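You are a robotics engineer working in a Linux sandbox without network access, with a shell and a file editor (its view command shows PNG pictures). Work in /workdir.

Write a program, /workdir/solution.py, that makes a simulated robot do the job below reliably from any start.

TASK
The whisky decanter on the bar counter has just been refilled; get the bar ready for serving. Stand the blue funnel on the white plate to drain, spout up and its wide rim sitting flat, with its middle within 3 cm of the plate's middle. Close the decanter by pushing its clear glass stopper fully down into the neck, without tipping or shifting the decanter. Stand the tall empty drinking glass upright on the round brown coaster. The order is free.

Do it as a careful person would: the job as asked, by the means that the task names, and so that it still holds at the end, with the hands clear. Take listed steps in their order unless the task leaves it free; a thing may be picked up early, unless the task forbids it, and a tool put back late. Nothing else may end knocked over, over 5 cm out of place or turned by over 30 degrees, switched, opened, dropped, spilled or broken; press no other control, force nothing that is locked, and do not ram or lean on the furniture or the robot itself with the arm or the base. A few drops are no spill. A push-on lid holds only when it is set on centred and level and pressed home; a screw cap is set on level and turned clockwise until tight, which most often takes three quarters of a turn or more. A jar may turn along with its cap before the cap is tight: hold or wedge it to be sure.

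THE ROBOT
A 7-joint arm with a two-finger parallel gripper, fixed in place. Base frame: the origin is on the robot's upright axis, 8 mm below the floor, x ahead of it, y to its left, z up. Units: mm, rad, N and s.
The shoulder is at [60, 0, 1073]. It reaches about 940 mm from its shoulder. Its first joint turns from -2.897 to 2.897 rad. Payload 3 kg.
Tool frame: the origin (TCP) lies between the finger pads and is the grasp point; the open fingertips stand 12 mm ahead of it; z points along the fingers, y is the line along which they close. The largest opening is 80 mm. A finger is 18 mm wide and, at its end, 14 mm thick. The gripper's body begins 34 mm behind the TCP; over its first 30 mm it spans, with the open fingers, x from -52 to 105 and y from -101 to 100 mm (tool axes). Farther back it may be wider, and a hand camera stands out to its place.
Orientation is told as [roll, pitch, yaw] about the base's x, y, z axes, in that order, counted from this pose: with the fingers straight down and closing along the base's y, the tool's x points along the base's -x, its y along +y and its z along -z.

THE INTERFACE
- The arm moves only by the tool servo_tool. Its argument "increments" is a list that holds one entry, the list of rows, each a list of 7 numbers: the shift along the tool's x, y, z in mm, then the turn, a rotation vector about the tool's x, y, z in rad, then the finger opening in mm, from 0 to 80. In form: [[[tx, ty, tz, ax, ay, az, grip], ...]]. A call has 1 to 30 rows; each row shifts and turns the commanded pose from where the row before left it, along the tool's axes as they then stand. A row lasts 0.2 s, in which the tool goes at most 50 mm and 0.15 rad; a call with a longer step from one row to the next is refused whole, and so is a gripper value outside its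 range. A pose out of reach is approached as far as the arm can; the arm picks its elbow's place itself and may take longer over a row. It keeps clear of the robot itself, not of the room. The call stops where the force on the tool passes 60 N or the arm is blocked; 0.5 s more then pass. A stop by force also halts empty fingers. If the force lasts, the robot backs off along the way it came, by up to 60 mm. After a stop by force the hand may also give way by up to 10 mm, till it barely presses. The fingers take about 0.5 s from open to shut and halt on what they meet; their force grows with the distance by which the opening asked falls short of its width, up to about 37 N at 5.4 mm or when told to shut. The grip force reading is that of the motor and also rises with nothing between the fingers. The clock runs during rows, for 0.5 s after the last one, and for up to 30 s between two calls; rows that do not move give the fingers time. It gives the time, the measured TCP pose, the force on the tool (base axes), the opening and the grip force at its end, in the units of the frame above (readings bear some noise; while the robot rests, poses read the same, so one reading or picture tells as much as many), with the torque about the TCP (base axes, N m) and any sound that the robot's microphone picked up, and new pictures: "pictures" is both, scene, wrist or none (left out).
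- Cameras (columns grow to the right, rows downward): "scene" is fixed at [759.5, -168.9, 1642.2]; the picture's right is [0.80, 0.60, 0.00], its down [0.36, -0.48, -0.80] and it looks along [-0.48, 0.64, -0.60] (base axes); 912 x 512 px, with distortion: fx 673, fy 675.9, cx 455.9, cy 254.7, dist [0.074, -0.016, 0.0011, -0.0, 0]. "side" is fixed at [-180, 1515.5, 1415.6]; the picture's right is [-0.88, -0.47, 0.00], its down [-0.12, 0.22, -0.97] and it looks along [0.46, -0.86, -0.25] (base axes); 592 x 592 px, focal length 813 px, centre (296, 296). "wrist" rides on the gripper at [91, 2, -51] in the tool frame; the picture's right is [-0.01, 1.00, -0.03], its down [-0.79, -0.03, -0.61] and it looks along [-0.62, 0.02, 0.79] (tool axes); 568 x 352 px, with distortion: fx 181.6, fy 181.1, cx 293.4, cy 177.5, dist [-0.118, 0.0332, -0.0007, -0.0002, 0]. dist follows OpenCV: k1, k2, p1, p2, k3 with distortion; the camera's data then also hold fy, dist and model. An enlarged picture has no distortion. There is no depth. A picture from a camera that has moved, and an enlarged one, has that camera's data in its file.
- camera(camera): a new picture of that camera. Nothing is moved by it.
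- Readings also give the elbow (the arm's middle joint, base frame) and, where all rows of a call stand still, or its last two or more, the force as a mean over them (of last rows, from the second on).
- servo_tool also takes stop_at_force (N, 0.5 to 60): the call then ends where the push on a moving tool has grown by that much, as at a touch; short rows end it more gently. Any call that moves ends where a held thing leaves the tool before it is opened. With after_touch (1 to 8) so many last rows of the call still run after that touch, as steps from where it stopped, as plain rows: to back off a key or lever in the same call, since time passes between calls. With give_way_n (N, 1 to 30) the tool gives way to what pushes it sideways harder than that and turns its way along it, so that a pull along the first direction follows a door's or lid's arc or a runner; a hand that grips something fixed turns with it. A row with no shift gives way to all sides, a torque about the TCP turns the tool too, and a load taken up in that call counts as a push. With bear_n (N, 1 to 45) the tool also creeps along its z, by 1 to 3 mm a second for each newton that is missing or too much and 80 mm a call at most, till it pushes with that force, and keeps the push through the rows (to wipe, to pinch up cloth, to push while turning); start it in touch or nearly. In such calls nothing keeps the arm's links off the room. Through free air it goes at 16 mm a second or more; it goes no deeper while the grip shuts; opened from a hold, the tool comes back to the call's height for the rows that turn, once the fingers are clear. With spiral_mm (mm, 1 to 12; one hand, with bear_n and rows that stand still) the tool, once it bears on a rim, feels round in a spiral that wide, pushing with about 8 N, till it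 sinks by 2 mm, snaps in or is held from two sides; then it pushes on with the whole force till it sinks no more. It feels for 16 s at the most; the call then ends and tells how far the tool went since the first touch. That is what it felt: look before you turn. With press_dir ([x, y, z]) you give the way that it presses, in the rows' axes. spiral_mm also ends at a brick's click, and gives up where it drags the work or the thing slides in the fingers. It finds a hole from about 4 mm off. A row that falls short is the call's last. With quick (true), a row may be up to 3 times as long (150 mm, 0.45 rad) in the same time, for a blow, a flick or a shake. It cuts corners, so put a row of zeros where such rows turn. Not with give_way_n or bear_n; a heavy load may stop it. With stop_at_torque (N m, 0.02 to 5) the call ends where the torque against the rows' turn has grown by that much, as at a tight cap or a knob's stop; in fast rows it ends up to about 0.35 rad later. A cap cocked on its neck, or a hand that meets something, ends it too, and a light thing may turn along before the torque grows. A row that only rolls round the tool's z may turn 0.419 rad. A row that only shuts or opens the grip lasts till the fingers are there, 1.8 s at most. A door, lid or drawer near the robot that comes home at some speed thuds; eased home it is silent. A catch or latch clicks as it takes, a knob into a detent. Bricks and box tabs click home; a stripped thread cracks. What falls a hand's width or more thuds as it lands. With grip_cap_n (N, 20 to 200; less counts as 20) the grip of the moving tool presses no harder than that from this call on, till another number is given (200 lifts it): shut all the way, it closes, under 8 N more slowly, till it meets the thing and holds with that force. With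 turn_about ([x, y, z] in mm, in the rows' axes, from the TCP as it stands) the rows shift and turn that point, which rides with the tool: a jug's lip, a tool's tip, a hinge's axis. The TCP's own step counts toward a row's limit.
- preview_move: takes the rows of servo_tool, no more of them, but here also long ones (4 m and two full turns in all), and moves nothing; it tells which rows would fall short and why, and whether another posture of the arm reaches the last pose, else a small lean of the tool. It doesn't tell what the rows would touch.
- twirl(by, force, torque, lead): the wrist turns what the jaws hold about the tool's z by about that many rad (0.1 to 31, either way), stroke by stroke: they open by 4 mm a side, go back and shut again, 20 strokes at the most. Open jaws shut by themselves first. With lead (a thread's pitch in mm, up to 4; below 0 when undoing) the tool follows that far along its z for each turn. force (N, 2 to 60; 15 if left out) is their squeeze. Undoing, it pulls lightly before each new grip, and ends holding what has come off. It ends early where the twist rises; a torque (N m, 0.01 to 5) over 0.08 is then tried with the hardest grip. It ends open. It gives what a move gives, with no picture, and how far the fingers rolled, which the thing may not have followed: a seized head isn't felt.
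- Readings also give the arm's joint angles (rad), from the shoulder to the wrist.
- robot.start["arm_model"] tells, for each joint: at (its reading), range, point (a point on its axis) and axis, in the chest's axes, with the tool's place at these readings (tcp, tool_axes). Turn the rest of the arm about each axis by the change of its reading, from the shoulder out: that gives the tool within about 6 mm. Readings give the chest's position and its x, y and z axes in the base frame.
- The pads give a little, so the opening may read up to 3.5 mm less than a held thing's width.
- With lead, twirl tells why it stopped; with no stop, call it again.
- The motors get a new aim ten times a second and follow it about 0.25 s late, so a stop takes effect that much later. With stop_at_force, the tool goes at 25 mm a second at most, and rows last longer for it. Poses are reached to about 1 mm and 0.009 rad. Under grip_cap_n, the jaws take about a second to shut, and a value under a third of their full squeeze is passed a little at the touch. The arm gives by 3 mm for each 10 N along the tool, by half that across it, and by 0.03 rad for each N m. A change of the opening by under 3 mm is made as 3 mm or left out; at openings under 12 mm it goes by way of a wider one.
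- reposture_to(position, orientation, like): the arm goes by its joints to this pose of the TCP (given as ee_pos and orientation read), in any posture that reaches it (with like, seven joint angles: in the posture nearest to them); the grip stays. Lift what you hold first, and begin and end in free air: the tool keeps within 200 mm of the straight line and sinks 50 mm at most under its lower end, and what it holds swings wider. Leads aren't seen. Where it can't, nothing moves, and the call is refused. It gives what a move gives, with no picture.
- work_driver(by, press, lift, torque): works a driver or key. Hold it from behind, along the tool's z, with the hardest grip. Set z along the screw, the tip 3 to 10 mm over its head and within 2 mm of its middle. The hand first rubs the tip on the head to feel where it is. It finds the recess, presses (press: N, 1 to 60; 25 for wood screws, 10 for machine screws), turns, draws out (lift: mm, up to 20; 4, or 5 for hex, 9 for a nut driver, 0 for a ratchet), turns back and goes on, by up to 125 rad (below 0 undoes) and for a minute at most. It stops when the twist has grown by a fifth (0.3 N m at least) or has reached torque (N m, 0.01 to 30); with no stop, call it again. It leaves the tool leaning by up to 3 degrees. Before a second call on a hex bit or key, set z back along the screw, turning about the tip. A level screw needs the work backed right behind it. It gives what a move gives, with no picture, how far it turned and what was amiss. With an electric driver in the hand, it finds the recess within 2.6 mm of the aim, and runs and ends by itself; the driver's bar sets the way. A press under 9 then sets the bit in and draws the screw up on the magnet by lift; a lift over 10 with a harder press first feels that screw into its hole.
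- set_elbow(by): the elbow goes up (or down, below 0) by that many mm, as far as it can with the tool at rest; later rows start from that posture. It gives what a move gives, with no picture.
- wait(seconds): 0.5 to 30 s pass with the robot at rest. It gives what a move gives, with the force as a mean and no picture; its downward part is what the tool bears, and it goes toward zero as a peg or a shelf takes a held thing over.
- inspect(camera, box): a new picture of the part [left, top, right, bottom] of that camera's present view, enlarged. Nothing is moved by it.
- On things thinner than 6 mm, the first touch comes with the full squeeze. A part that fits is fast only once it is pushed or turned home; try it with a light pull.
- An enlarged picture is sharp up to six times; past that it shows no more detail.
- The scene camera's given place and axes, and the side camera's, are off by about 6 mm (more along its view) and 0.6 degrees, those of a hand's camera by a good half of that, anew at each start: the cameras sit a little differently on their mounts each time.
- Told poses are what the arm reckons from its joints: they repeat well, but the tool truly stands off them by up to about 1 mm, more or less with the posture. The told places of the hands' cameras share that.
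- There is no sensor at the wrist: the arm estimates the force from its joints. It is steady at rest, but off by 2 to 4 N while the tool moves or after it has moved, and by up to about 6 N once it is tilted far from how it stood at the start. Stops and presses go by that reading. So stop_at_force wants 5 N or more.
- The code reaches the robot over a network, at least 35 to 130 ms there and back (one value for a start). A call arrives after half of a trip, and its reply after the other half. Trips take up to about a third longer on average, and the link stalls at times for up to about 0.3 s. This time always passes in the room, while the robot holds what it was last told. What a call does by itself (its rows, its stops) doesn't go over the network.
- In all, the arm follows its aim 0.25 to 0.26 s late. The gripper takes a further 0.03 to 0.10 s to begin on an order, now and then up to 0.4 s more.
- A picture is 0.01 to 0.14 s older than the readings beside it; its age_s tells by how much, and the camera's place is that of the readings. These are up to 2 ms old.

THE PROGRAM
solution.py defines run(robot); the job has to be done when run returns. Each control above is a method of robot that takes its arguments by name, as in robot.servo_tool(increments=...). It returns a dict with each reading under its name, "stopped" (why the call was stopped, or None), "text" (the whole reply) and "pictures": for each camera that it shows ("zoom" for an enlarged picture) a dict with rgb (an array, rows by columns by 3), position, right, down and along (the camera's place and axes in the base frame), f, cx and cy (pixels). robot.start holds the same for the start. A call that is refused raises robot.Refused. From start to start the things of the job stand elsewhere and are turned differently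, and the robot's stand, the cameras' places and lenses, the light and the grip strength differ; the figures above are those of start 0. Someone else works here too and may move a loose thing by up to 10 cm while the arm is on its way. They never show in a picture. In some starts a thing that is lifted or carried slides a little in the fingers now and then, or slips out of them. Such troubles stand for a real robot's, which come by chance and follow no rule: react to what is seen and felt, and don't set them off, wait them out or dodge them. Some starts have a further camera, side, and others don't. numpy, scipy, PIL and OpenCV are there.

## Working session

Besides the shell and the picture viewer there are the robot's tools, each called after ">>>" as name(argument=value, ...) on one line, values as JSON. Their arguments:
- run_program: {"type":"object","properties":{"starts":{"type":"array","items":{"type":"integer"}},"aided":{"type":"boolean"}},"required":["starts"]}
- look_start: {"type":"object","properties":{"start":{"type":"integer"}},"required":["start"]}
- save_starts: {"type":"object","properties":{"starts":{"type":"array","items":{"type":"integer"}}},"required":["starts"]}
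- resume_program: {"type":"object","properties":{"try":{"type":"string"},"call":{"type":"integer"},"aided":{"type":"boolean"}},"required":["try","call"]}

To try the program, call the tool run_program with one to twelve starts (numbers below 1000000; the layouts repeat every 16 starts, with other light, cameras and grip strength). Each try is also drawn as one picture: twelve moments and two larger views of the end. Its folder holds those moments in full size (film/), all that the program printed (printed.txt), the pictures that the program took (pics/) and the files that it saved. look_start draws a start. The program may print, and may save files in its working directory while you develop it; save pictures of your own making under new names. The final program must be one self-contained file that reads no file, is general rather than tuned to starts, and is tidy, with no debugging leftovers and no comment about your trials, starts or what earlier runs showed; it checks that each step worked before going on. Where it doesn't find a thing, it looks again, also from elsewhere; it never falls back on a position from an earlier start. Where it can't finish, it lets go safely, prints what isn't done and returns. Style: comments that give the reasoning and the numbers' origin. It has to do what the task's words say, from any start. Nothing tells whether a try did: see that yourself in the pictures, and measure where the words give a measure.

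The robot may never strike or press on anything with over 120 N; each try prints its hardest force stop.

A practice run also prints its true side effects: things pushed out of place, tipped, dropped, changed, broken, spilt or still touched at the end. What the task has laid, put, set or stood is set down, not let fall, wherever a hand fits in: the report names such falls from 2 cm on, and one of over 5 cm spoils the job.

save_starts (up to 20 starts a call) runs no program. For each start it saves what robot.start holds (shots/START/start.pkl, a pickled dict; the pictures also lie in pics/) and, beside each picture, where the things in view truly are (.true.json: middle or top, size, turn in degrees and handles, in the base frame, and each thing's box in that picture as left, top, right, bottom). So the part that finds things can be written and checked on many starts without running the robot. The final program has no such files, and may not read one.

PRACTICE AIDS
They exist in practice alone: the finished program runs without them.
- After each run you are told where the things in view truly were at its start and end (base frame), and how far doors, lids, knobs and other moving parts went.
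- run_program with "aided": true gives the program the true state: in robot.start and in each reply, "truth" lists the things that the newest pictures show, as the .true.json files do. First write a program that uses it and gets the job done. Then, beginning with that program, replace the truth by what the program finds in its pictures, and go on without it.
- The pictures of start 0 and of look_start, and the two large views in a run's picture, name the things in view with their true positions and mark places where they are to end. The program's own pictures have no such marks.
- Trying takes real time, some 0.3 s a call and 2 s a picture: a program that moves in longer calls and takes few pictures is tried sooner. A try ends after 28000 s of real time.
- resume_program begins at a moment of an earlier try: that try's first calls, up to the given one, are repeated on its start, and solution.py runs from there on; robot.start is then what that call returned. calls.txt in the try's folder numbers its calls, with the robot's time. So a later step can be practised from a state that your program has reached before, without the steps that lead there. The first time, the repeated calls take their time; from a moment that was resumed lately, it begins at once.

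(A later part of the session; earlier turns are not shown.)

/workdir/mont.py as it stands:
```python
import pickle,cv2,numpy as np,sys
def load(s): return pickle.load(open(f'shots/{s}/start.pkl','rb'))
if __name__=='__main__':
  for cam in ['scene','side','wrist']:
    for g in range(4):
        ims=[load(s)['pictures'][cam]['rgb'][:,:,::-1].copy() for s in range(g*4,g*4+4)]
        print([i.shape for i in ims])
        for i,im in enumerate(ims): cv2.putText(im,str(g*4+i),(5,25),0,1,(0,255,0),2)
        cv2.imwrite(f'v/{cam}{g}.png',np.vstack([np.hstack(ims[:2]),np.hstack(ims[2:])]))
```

View /workdir/v/scene0.png

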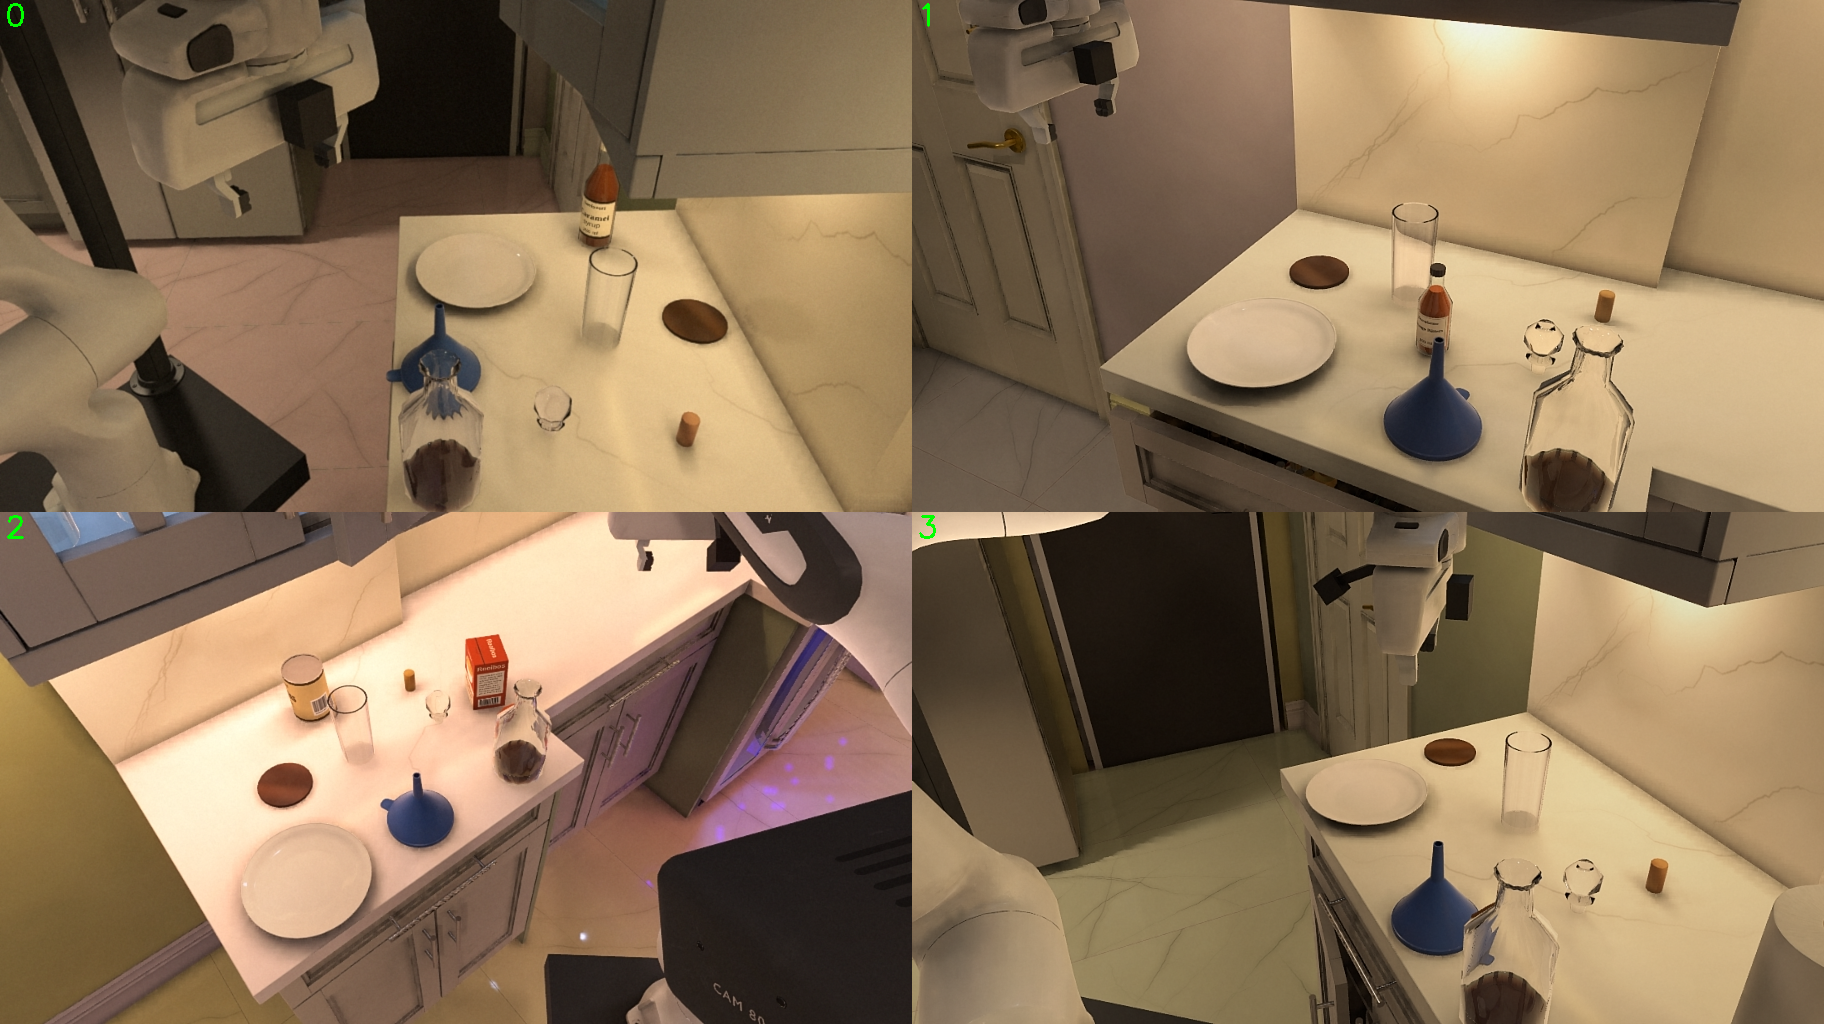

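View /workdir/v/scene1.png

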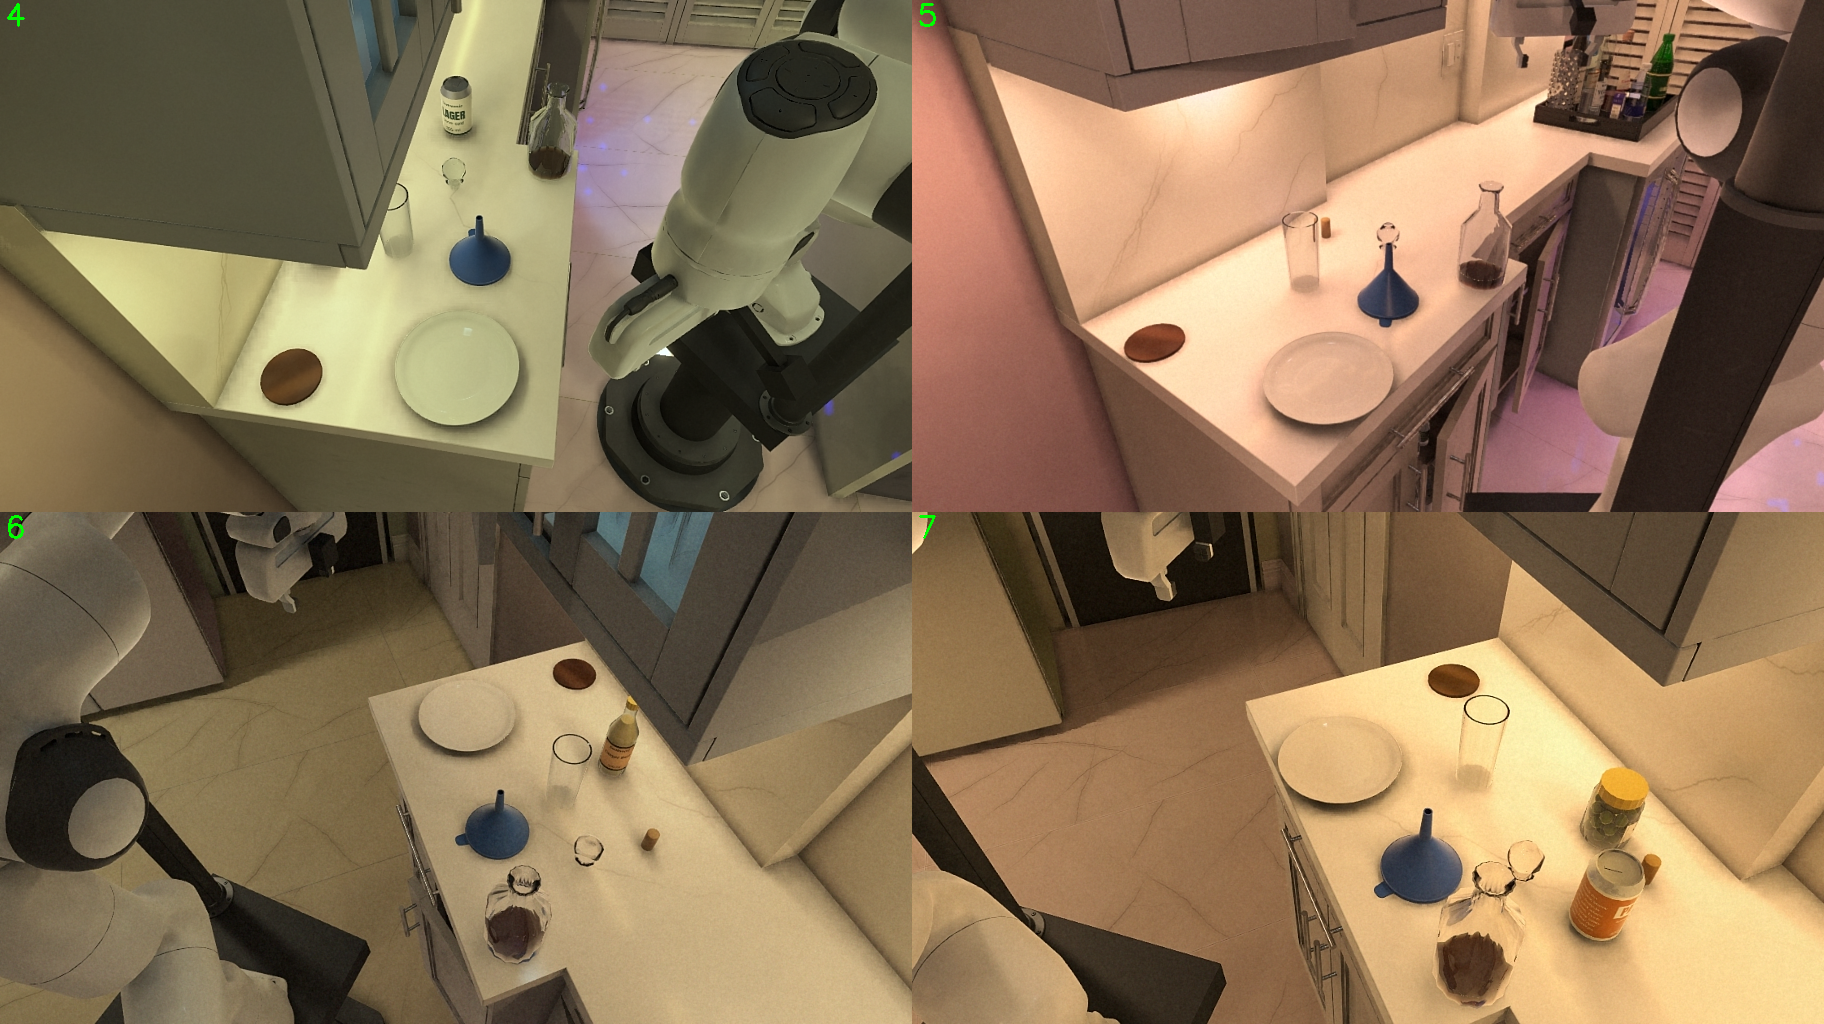

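View /workdir/v/scene2.png

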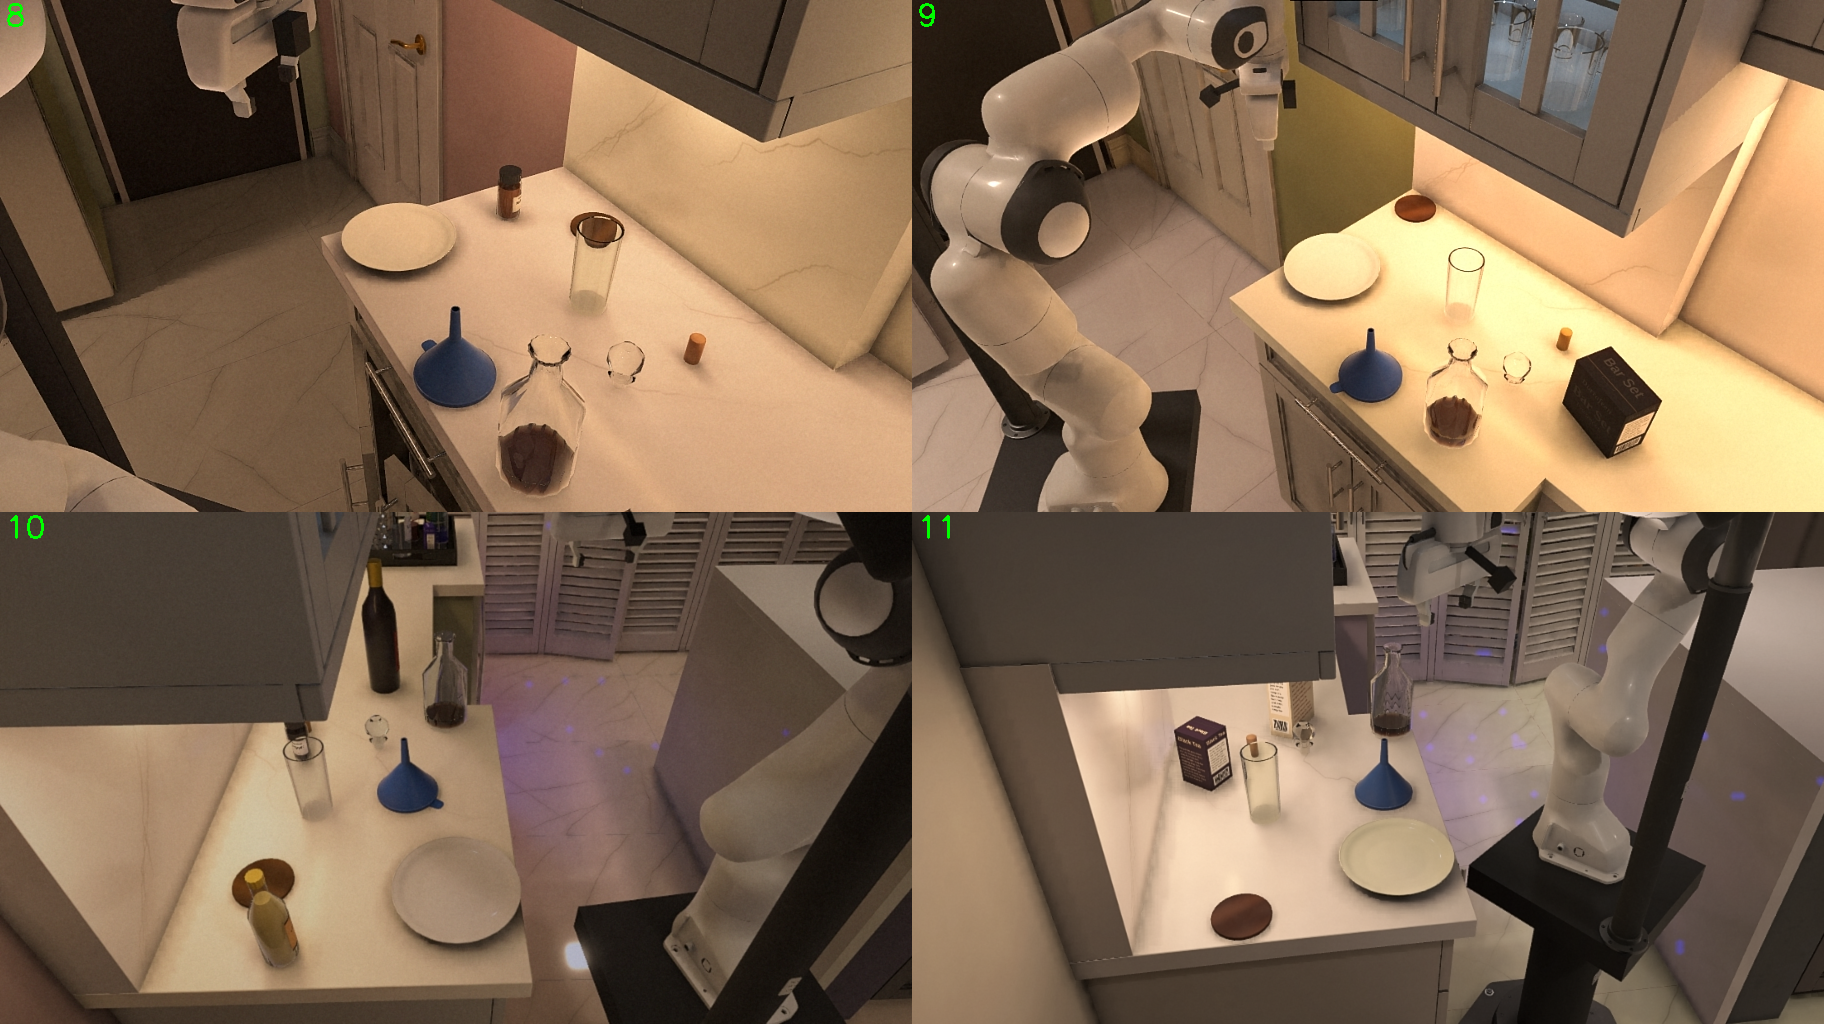

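View /workdir/v/scene3.png

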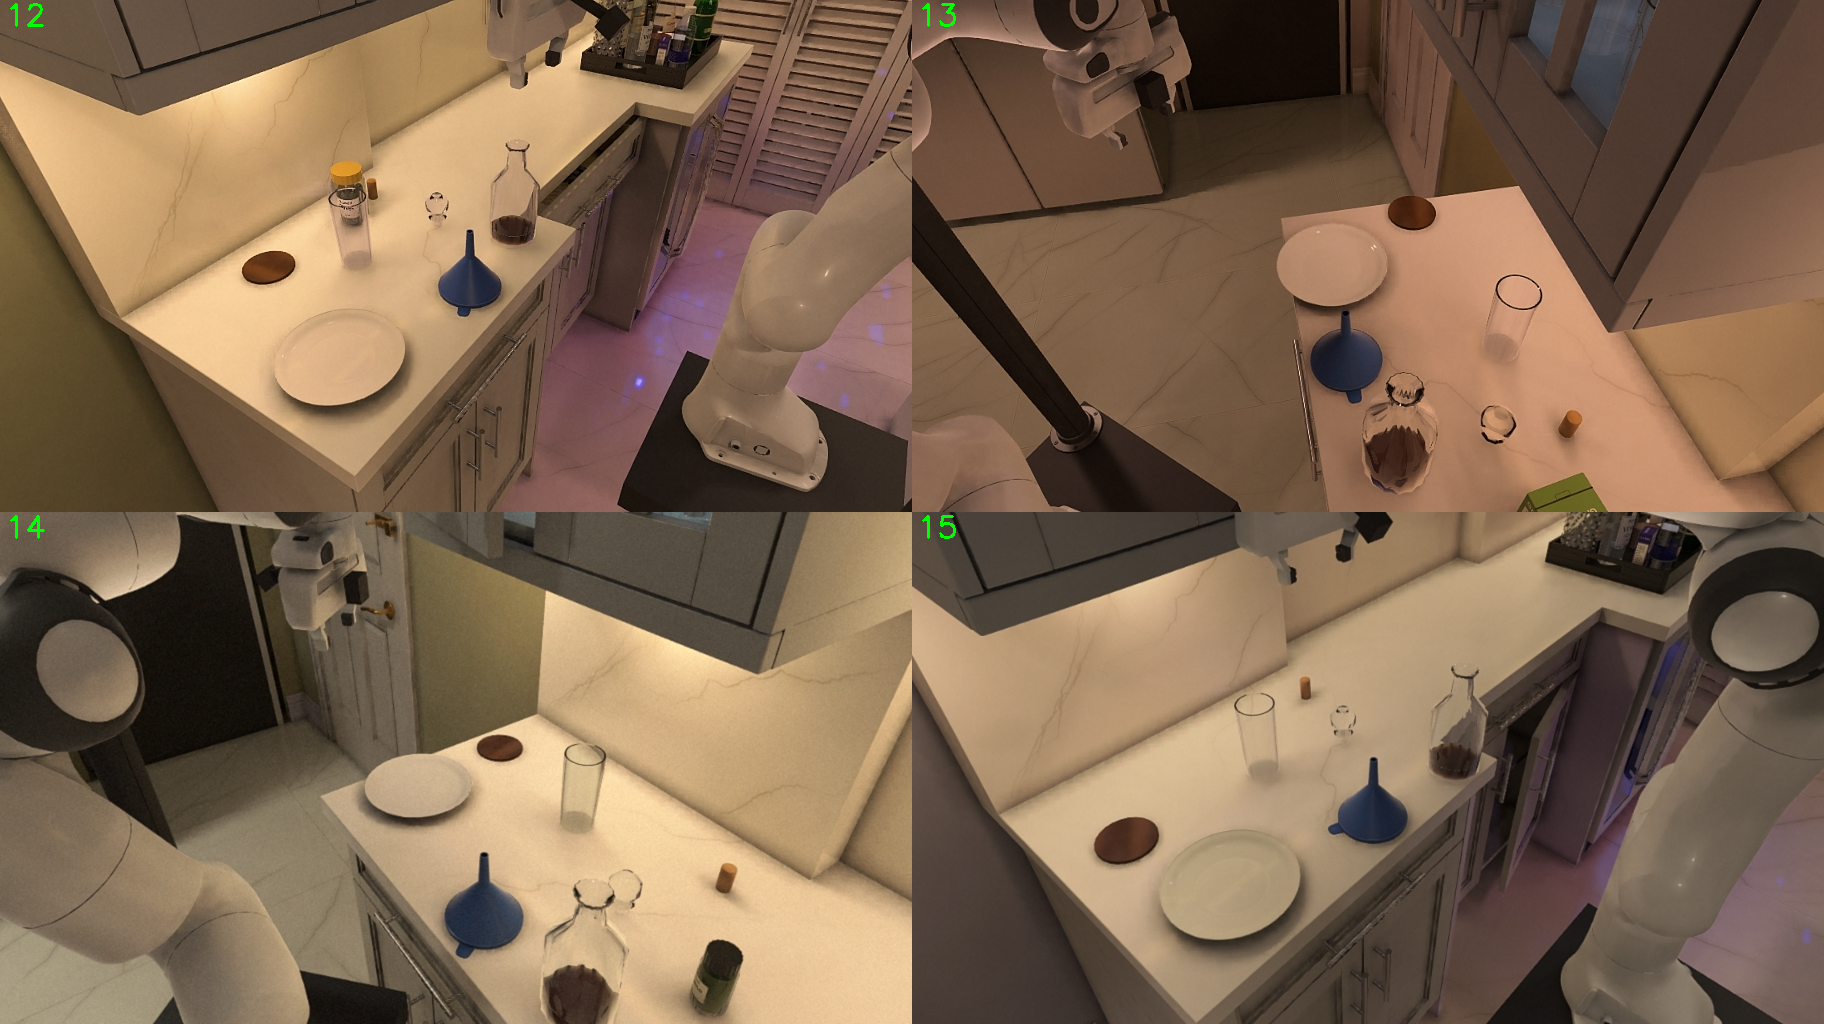

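```bash
cd /workdir; cat > tr.py <<'E'
import json,glob,pickle
import numpy as np
def truth(s):
    T={}
    for f in glob.glob(f'shots/{s}/pics/*.true.json'):
        for t in json.load(open(f))['things']: T[t['name']]=t
    return T
if __name__=='__main__':
  for s in range(16):
    d=pickle.load(open(f'shots/{s}/start.pkl','rb'))
    print(s,d['ee_pos'],d['orientation'],d['chest position'],[ (c,p['position'].tolist(),p['along'].round(2).tolist(),p['f']) for c,p in d['pictures'].items() if c!='wrist'])
    for n,t in sorted(truth(s).items()): print('   ',n,t['centre'],t['size'],t['yaw'],t['tilt'],t['foot_top_z'])
E
python3 tr.py | sed 's/\.0\b//g'
```

```text
0 [362.6, 120.4, 1364.1] [0.002, 0.003, -0.002] [-0.1, 0.1, 1072.8] [('scene', [759.5, -168.9, 1642.2], [-0.48, 0.64, -0.6], 673), ('side', [-180, 1515.5, 1415.6], [0.46, -0.86, -0.25], 813.3)]
    coaster [576, 670, 926] [96, 96, 7] 151 0 [922, 929]
    crystal decanter [447, 209, 1026] [92, 92, 207] -73 0 [922, 1129]
    funnel [325, 342, 985] [135, 115, 125] -136 0 [922, 1047]
    highball glass [479, 551, 995] [66, 63, 145] -47 0 [922, 1067]
    side plate [244, 553, 932] [200, 197, 20] 112 0 [922, 942]
1 [-28.7, 450.2, 1241.9] [0, 0, 0] [0.1, -0, 1072.9] [('scene', [543.9, -130.2, 1503.8], [-0.34, 0.79, -0.5], 707.3), ('side', [1019.4, 800, 1326.6], [-0.88, -0.36, -0.31], 617.8)]
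    coaster [114, 755, 909] [96, 96, 7] -28 0 [905, 912]
    crystal decanter [541, 448, 1009] [92, 92, 207] 42 0 [905, 1112]
    funnel [386, 506, 968] [135, 115, 125] 76 0 [905, 1030]
    highball glass [272, 745, 978] [66, 63, 145] 170 0 [905, 1050]
    side plate [130, 543, 915] [200, 197, 20] -27 0 [905, 925]
2 [424.2, 109.6, 1354.9] [0, 0, 0] [-0.1, 0, 1073] [('scene', [-220.5, 360.3, 1779.7], [0.61, 0.02, -0.79], 596.5), ('side', [-603.4, 1149.4, 1405.5], [0.77, -0.58, -0.27], 813.3)]
    coaster [391, 689, 915] [96, 96, 7] -94 0 [912, 919]
    crystal decanter [443, 275, 1015] [92, 92, 207] 89 0 [912, 1119]
    funnel [333, 453, 974] [135, 115, 125] 65 0 [912, 1037]
    highball glass [468, 569, 984] [66, 63, 145] -58 0 [912, 1057]
    side plate [204, 611, 922] [200, 197, 20] -49 0 [912, 932]
    whisky tumbler [651, 467, 1449] [80, 76, 88] -41 0 [1405, 1493]
3 [368.8, 329.1, 1263] [0.002, 0, 0] [0, 0.1, 1073.3] [('scene', [509, -332.5, 1520.2], [-0.2, 0.84, -0.51], 670.9), ('side', [-324.2, 929.8, 1259.7], [0.79, -0.56, -0.26], 639.2)]
    coaster [344, 742, 917] [96, 96, 7] -161 0 [913, 920]
    crystal decanter [498, 171, 1017] [92, 92, 207] -140 0 [913, 1120]
    decanter stopper [576, 369, 951] [48, 48, 76] -51 0 [913, 989]
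    funnel [410, 299, 976] [135, 115, 125] -24 0 [913, 1038]
    highball glass [487, 546, 986] [66, 63, 145] 135 0 [913, 1058]
    side plate [237, 559, 923] [200, 197, 20] 32 0 [913, 933]
4 [-70.6, 555.1, 1297.7] [-0.002, 0, 0.002] [-0.1, 0.1, 1073] [('scene', [-192.9, 856.6, 1786.9], [0.5, -0.35, -0.79], 572.7), ('side', [701.6, -266.2, 1410.3], [-0.5, 0.79, -0.36], 742.5)]
    coaster [314, 882, 914] [96, 96, 7] -92 0 [911, 918]
    crystal decanter [450, 246, 1014] [92, 92, 207] -34 0 [911, 1118]
    funnel [342, 499, 973] [135, 115, 125] -25 0 [911, 1036]
    highball glass [447, 611, 983] [66, 63, 145] -48 0 [911, 1056]
    side plate [173, 657, 921] [200, 197, 20] -24 0 [911, 931]
5 [489, 81.3, 1339.7] [0, 0, 0] [-0.1, 0.1, 1073] [('scene', [-414.2, 371, 1539.5], [0.85, -0.01, -0.53], 561.7), ('side', [1146.1, 119.8, 1382.5], [-0.91, 0.23, -0.33], 550.2)]
    coaster [326, 725, 922] [96, 96, 7] 79 0 [918, 925]
    crystal decanter [501, 148, 1022] [92, 92, 207] -23 0 [918, 1125]
    funnel [429, 331, 981] [135, 115, 125] 174 0 [918, 1043]
    highball glass [496, 490, 991] [66, 63, 145] 166 0 [918, 1063]
    side plate [227, 430, 928] [200, 197, 20] 41 0 [918, 938]
6 [-11.3, 512.3, 1293.4] [0, 0, 0] [-0.1, -0, 1073] [('scene', [485.7, -58.1, 1792.9], [-0.24, 0.55, -0.8], 556.1), ('side', [-597.7, 604.3, 1263.7], [0.96, -0.12, -0.23], 524.5)]
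    coaster [346, 884, 925] [96, 96, 7] -28 0 [922, 929]
    crystal decanter [430, 268, 1026] [92, 92, 207] -130 0 [922, 1129]
    funnel [328, 432, 984] [135, 115, 125] -141 0 [922, 1047]
    highball glass [417, 555, 995] [66, 63, 145] -64 0 [922, 1067]
    side plate [179, 664, 932] [200, 197, 20] 85 0 [922, 942]
    whisky tumbler [347, 734, 1459] [80, 76, 88] -36 0 [1415, 1503]
7 [98.7, 433.6, 1274.1] [0, 0, -0.002] [0.1, -0, 1073.1] [('scene', [496.2, -182.9, 1667.7], [-0.2, 0.67, -0.71], 653.5), ('side', [-285.5, 949.3, 1335.8], [0.75, -0.54, -0.37], 561.4)]
    coaster [391, 790, 909] [96, 96, 7] 167 0 [905, 912]
    crystal decanter [523, 220, 1009] [92, 92, 207] -138 0 [905, 1113]
    funnel [424, 349, 968] [135, 115, 125] -130 0 [905, 1030]
    highball glass [471, 554, 978] [66, 63, 145] 37 0 [905, 1051]
    side plate [257, 519, 915] [200, 197, 20] 101 0 [905, 925]
8 [34.1, 403, 1315.8] [0.002, 0, 0.001] [-0.1, 0.1, 1072.8] [('scene', [443.9, -196.4, 1619], [-0.25, 0.76, -0.6], 664.4), ('side', [-175.9, 1261.3, 1473.8], [0.45, -0.77, -0.46], 611.5)]
    coaster [393, 815, 920] [96, 96, 7] 69 0 [916, 923]
    crystal decanter [389, 294, 1020] [92, 92, 207] -180 0 [916, 1123]
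    funnel [246, 412, 979] [135, 115, 125] 141 0 [916, 1041]
    highball glass [407, 610, 989] [66, 63, 145] 143 0 [916, 1061]
    side plate [69, 667, 926] [200, 197, 20] -48 0 [916, 936]
9 [356.9, 391.9, 1246.8] [0, 0.004, 0] [-0, -0.1, 1073.3] [('scene', [435.4, -673.7, 1909.6], [0.06, 0.73, -0.69], 693.4), ('side', [928.9, -504.4, 1397.3], [-0.49, 0.78, -0.38], 652.9)]
    coaster [657, 557, 912] [96, 96, 7] 17 0 [909, 916]
    crystal decanter [635, -28, 1012] [92, 92, 207] -170 0 [909, 1116]
    funnel [501, 88, 971] [135, 115, 125] -162 0 [909, 1034]
    highball glass [698, 228, 981] [66, 63, 145] -176 0 [909, 1054]
    side plate [457, 367, 919] [200, 197, 20] 137 0 [909, 929]
    whisky tumbler [715, 274, 1446] [80, 76, 88] -57 0 [1402, 1490]
10 [498.5, 135.7, 1272.1] [0, 0, 0.002] [0.3, 0.2, 1073] [('scene', [-410.6, 535.4, 1604.8], [0.76, -0.11, -0.64], 549.5), ('side', [-1196.9, 485.2, 1732.6], [0.91, -0, -0.42], 813.3)]
    coaster [169, 755, 910] [96, 96, 7] -114 0 [906, 913]
    crystal decanter [563, 410, 1010] [92, 92, 207] -177 0 [906, 1113]
    funnel [341, 504, 969] [135, 115, 125] -130 0 [906, 1031]
    highball glass [321, 678, 979] [66, 63, 145] -12 0 [906, 1051]
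    side plate [106, 456, 916] [200, 197, 20] -120 0 [906, 926]
11 [172.8, 336.9, 1337.8] [-0.002, 0, 0] [-0.1, 0, 1073.1] [('scene', [-439.5, 1142.3, 1732.6], [0.56, -0.61, -0.57], 693.4), ('side', [-530.1, 627.8, 1287.2], [0.93, -0.27, -0.24], 546.9)]
    coaster [242, 726, 919] [96, 96, 7] 83 0 [916, 923]
    crystal decanter [456, 143, 1019] [92, 92, 207] -142 0 [916, 1123]
    funnel [313, 320, 978] [135, 115, 125] -51 0 [916, 1041]
    highball glass [419, 535, 988] [66, 63, 145] -77 0 [916, 1061]
    side plate [152, 461, 926] [200, 197, 20] -39 0 [916, 936]
12 [428, 104.4, 1334.8] [0, 0, -0.004] [-0, 0, 1073.1] [('scene', [92.6, 771.8, 1590.2], [0.44, -0.65, -0.62], 560), ('side', [574, 1076.2, 1294.2], [0.03, -0.96, -0.29], 686.5)]
    coaster [864, 290, 926] [96, 96, 7] -170 0 [923, 930]
    crystal decanter [533, -53, 1027] [92, 92, 207] 65 0 [923, 1130]
    funnel [514, 135, 985] [135, 115, 125] 114 0 [923, 1048]
    highball glass [740, 183, 996] [66, 63, 145] 86 0 [923, 1068]
    side plate [587, 384, 933] [200, 197, 20] -146 0 [923, 943]
13 [-109.5, 463.8, 1239.7] [0, 0, 0] [0, -0.2, 1073] [('scene', [508, 12.1, 1722.8], [-0.35, 0.57, -0.74], 572.4), ('side', [-322, 1116.3, 1258.4], [0.6, -0.76, -0.27], 632.8)]
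    coaster [173, 801, 928] [96, 96, 7] 123 0 [924, 931]
    crystal decanter [384, 334, 1028] [92, 92, 207] 144 0 [924, 1131]
    funnel [245, 435, 987] [135, 115, 125] -48 0 [924, 1049]
    highball glass [441, 589, 997] [66, 63, 145] -38 0 [924, 1069]
    side plate [116, 594, 934] [200, 197, 20] 38 0 [924, 944]
14 [12.1, 452.2, 1249.4] [0, 0, 0] [-0, -0.2, 1073] [('scene', [402.8, -335.6, 1594.7], [-0.19, 0.78, -0.59], 608.7), ('side', [-521.9, 555.1, 1412.6], [0.86, -0.2, -0.47], 519.4)]
    coaster [218, 701, 913] [96, 96, 7] 62 0 [909, 916]
    crystal decanter [427, 134, 1013] [92, 92, 207] 91 0 [909, 1117]
    funnel [281, 240, 972] [135, 115, 125] -102 0 [909, 1034]
    highball glass [394, 496, 982] [66, 63, 145] -25 0 [909, 1055]
    side plate [99, 523, 919] [200, 197, 20] -125 0 [909, 929]
15 [514.7, 160.6, 1344.3] [-0.002, -0.005, 0] [0.1, -0, 1073.1] [('scene', [-25.1, 649.3, 1640.7], [0.54, -0.55, -0.65], 618.8), ('side', [522.4, 986.8, 1411.7], [-0.02, -0.89, -0.45], 708.3)]
    coaster [702, 417, 916] [96, 96, 7] -32 0 [913, 920]
    crystal decanter [444, -81, 1016] [92, 92, 207] -137 0 [913, 1120]
    decanter stopper [641, 0, 951] [48, 48, 76] -88 0 [913, 989]
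    funnel [465, 120, 975] [135, 115, 125] 68 0 [913, 1038]
    highball glass [683, 162, 985] [66, 63, 145] 125 0 [913, 1058]
    side plate [508, 359, 923] [200, 197, 20] -179 0 [913, 933]
```

```bash
cd /workdir; python3 -c "
from mont import *
for cam,n,sc in [('side',4,0.8),('wrist',3,1.0)]:
    ims=[load(s)['pictures'][cam]['rgb'][:,:,::-1].copy() for s in range(16)]
    for i,im in enumerate(ims): cv2.putText(im,str(i),(5,25),0,1,(0,255,0),2)
    ims=[cv2.resize(i,None,fx=sc,fy=sc,interpolation=cv2.INTER_AREA) for i in ims][1:13]
    cv2.imwrite(f'v/{cam}.png',np.vstack([np.hstack(ims[i:i+n]) for i in range(0,12,n)]))
"
```

```text
(no output)
```

View /workdir/v/side.png

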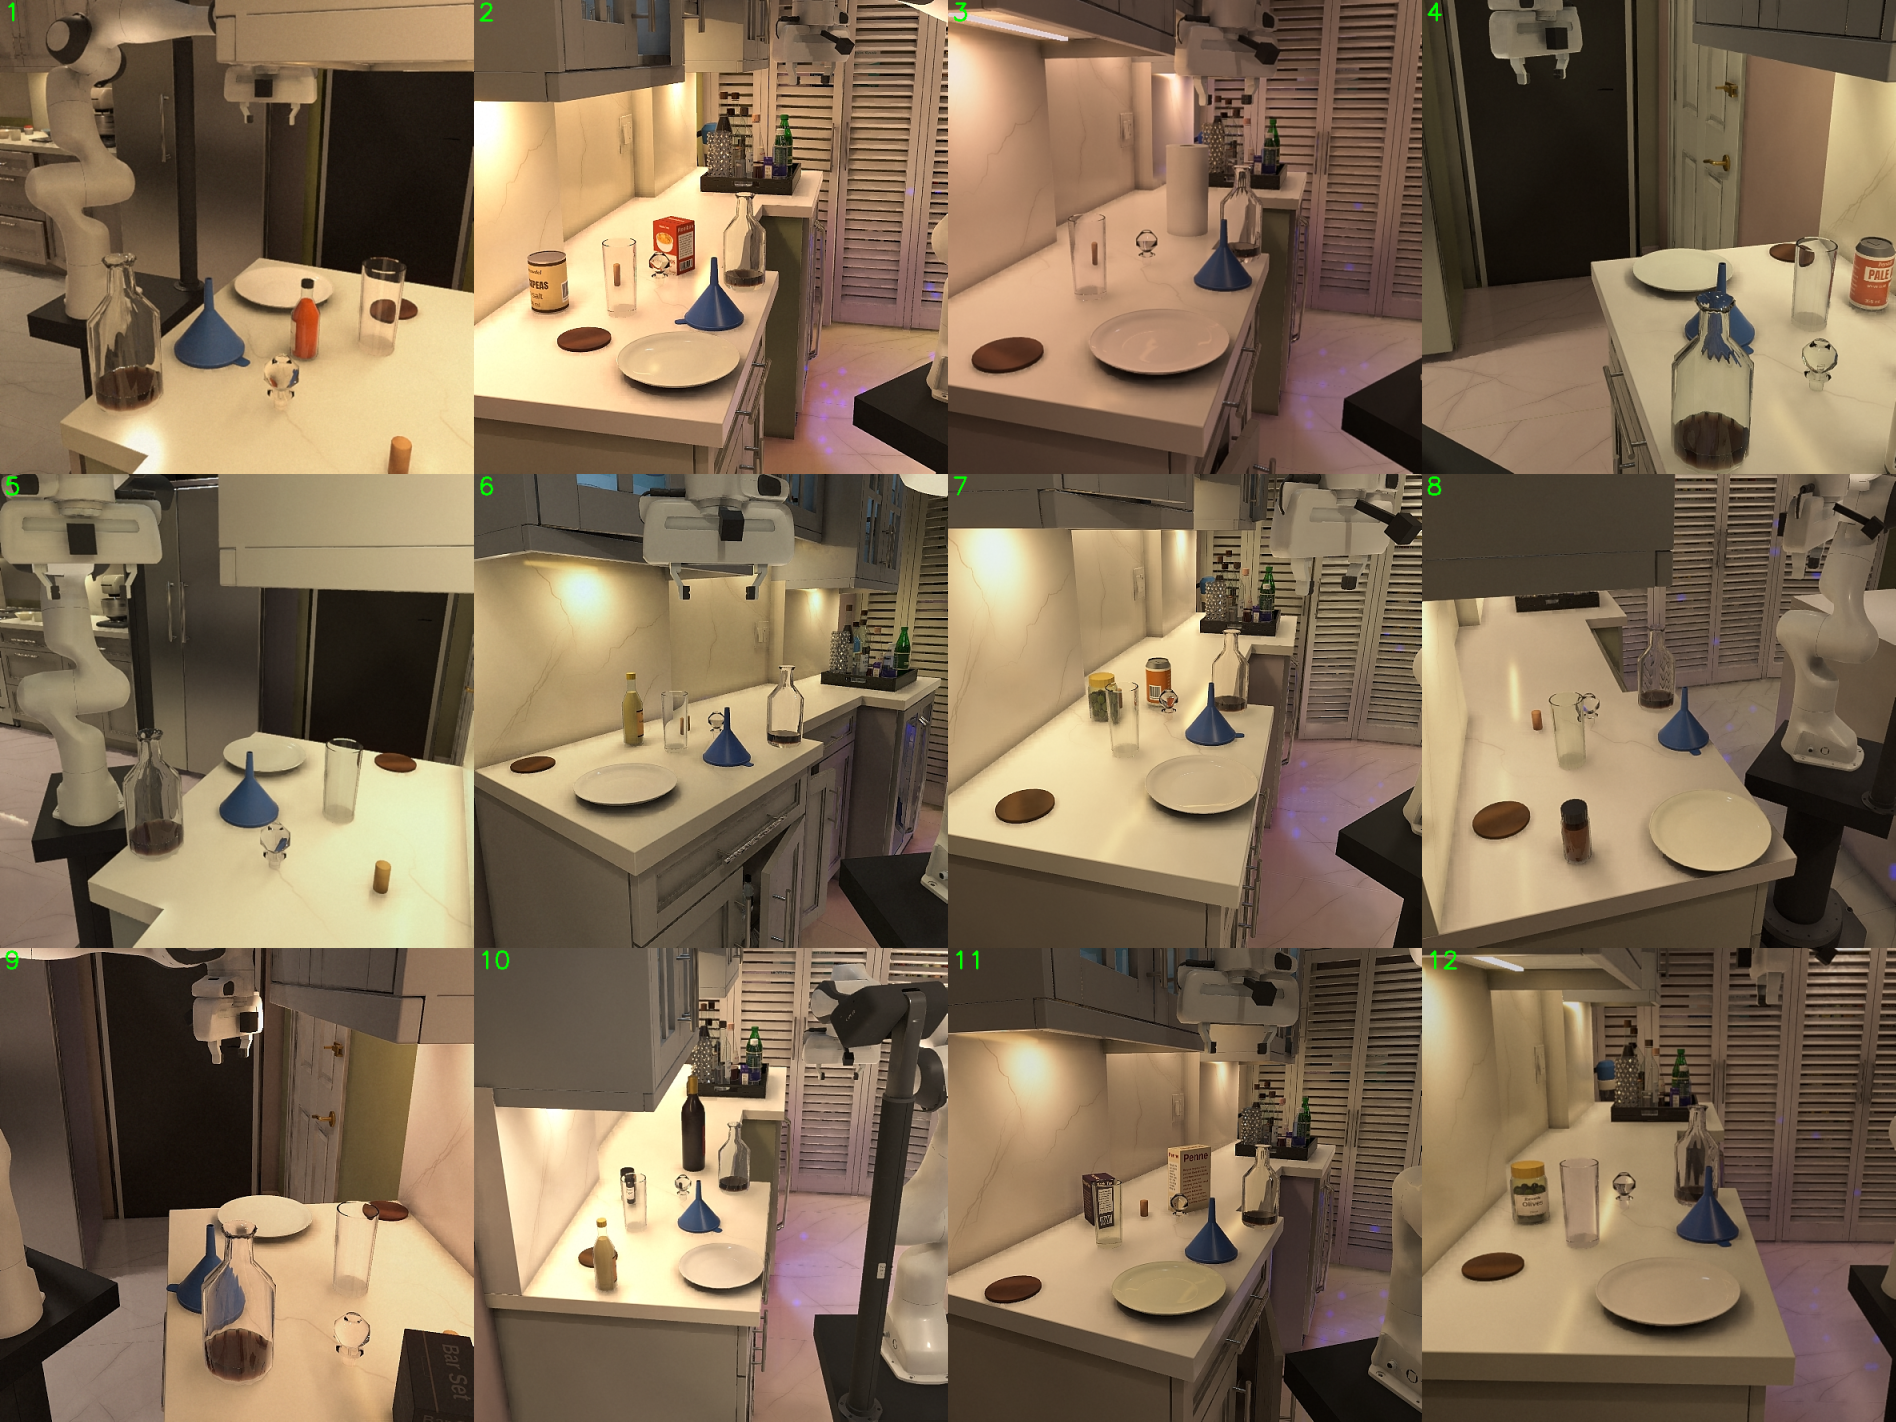

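View /workdir/v/wrist.png

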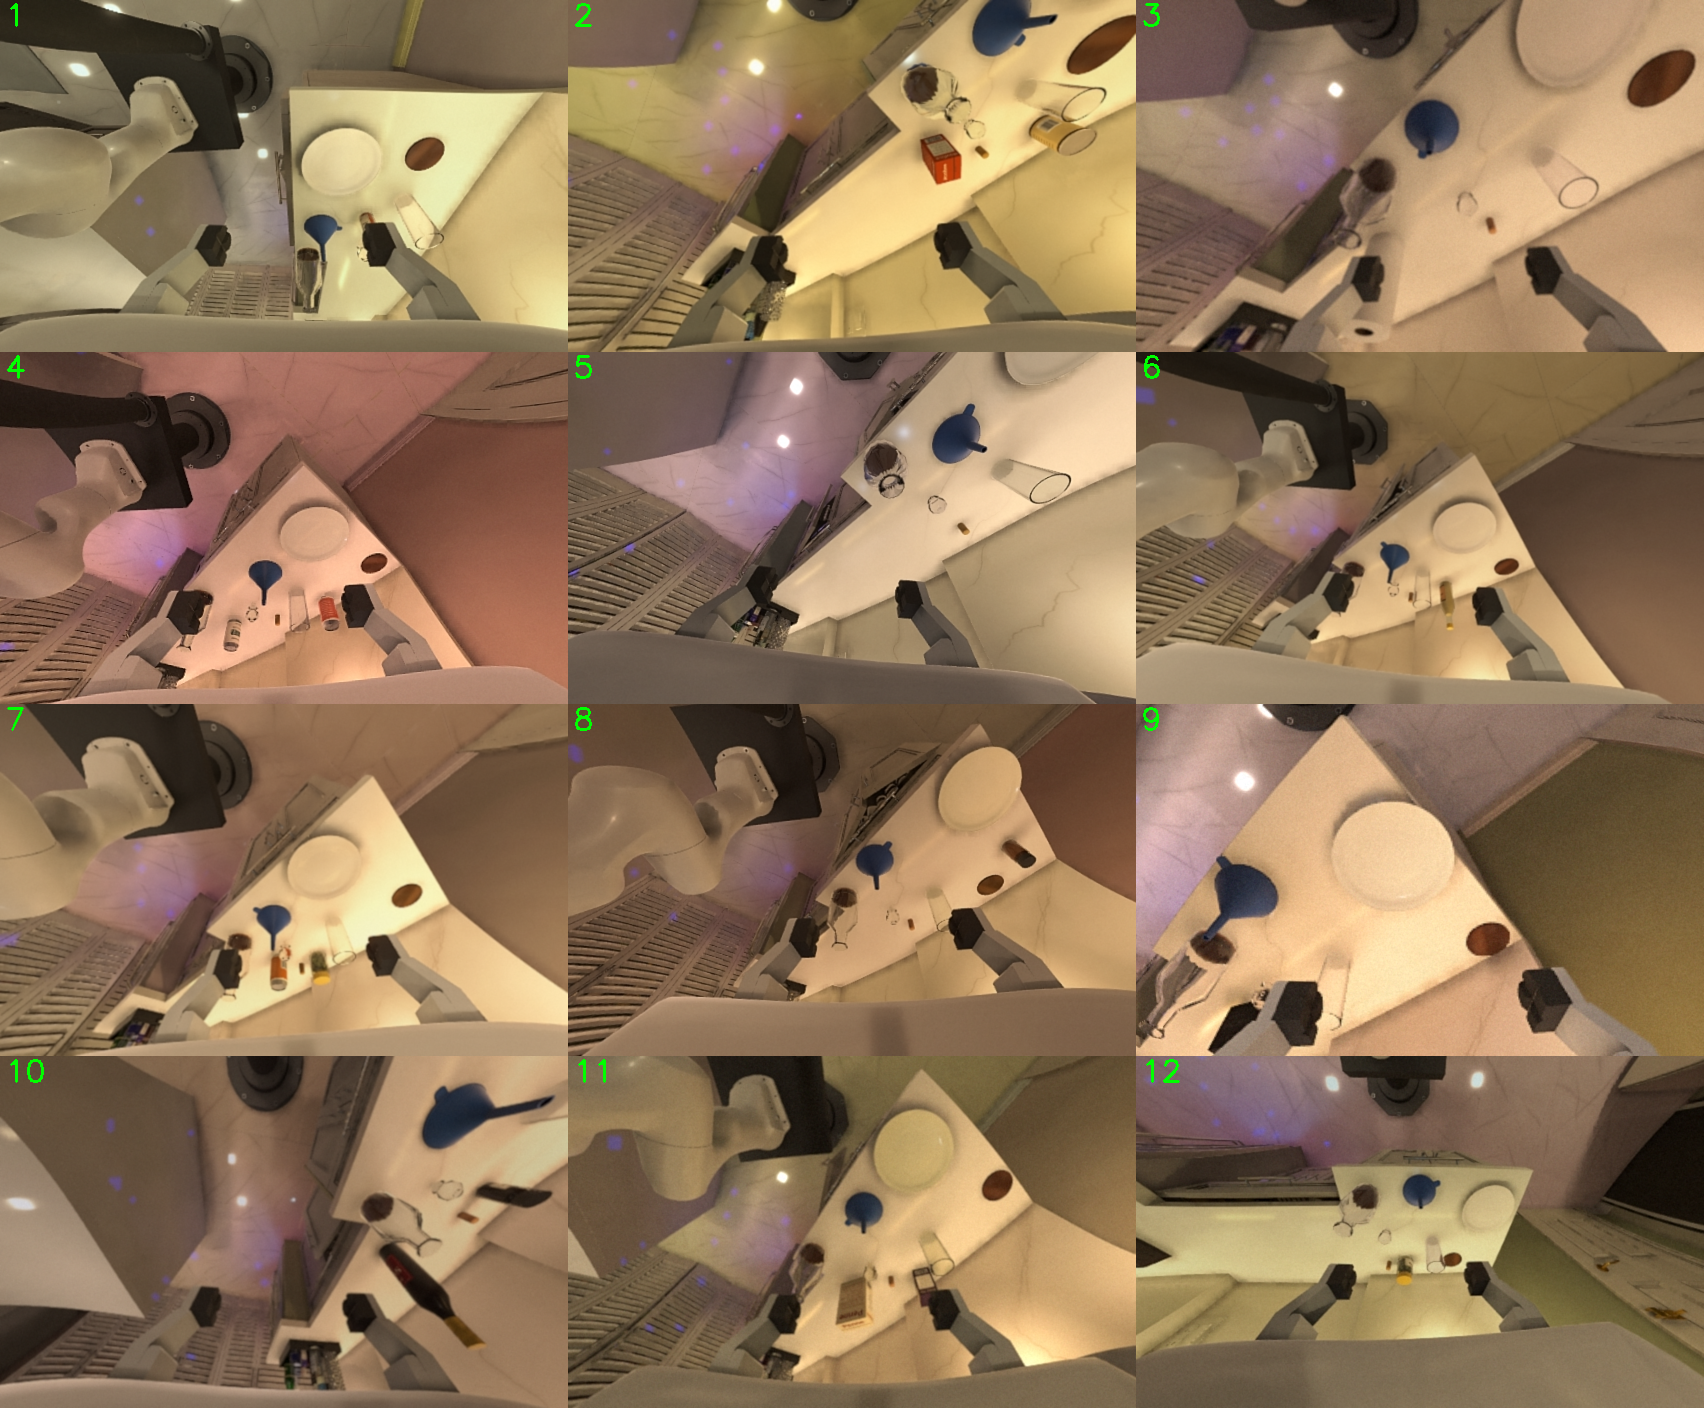

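>>> save_starts(starts=[16,17,18,19,20,21,22,23,24,25,26,27,28,29,30,31,1000,50001,700002,999999])

```text
shots/16: start.pkl, pics/000_scene.true.json, pics/000_wrist.true.json, pics/000_side.true.json
shots/17: start.pkl, pics/000_scene.true.json, pics/000_wrist.true.json, pics/000_side.true.json
shots/18: start.pkl, pics/000_scene.true.json, pics/000_wrist.true.json, pics/000_side.true.json
shots/19: start.pkl, pics/000_scene.true.json, pics/000_wrist.true.json, pics/000_side.true.json
shots/20: start.pkl, pics/000_scene.true.json, pics/000_wrist.true.json, pics/000_side.true.json
shots/21: start.pkl, pics/000_scene.true.json, pics/000_wrist.true.json, pics/000_side.true.json
shots/22: start.pkl, pics/000_scene.true.json, pics/000_wrist.true.json, pics/000_side.true.json
shots/23: start.pkl, pics/000_scene.true.json, pics/000_wrist.true.json, pics/000_side.true.json
shots/24: start.pkl, pics/000_scene.true.json, pics/000_wrist.true.json, pics/000_side.true.json
shots/25: start.pkl, pics/000_scene.true.json, pics/000_wrist.true.json, pics/000_side.true.json
shots/26: start.pkl, pics/000_scene.true.json, pics/000_wrist.true.json, pics/000_side.true.json
shots/27: start.pkl, pics/000_scene.true.json, pics/000_wrist.true.json, pics/000_side.true.json
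shots/28: start.pkl, pics/000_scene.true.json, pics/000_wrist.true.json, pics/000_side.true.json
shots/29: start.pkl, pics/000_scene.true.json, pics/000_wrist.true.json, pics/000_side.true.json
shots/30: start.pkl, pics/000_scene.true.json, pics/000_wrist.true.json, pics/000_side.true.json
shots/31: start.pkl, pics/000_scene.true.json, pics/000_wrist.true.json, pics/000_side.true.json
shots/1000: start.pkl, pics/000_scene.true.json, pics/000_wrist.true.json, pics/000_side.true.json
shots/50001: start.pkl, pics/000_scene.true.json, pics/000_wrist.true.json, pics/000_side.true.json
shots/700002: start.pkl, pics/000_scene.true.json, pics/000_wrist.true.json, pics/000_side.true.json
shots/999999: start.pkl, pics/000_scene.true.json, pics/000_wrist.true.json, pics/000_side.true.json
```

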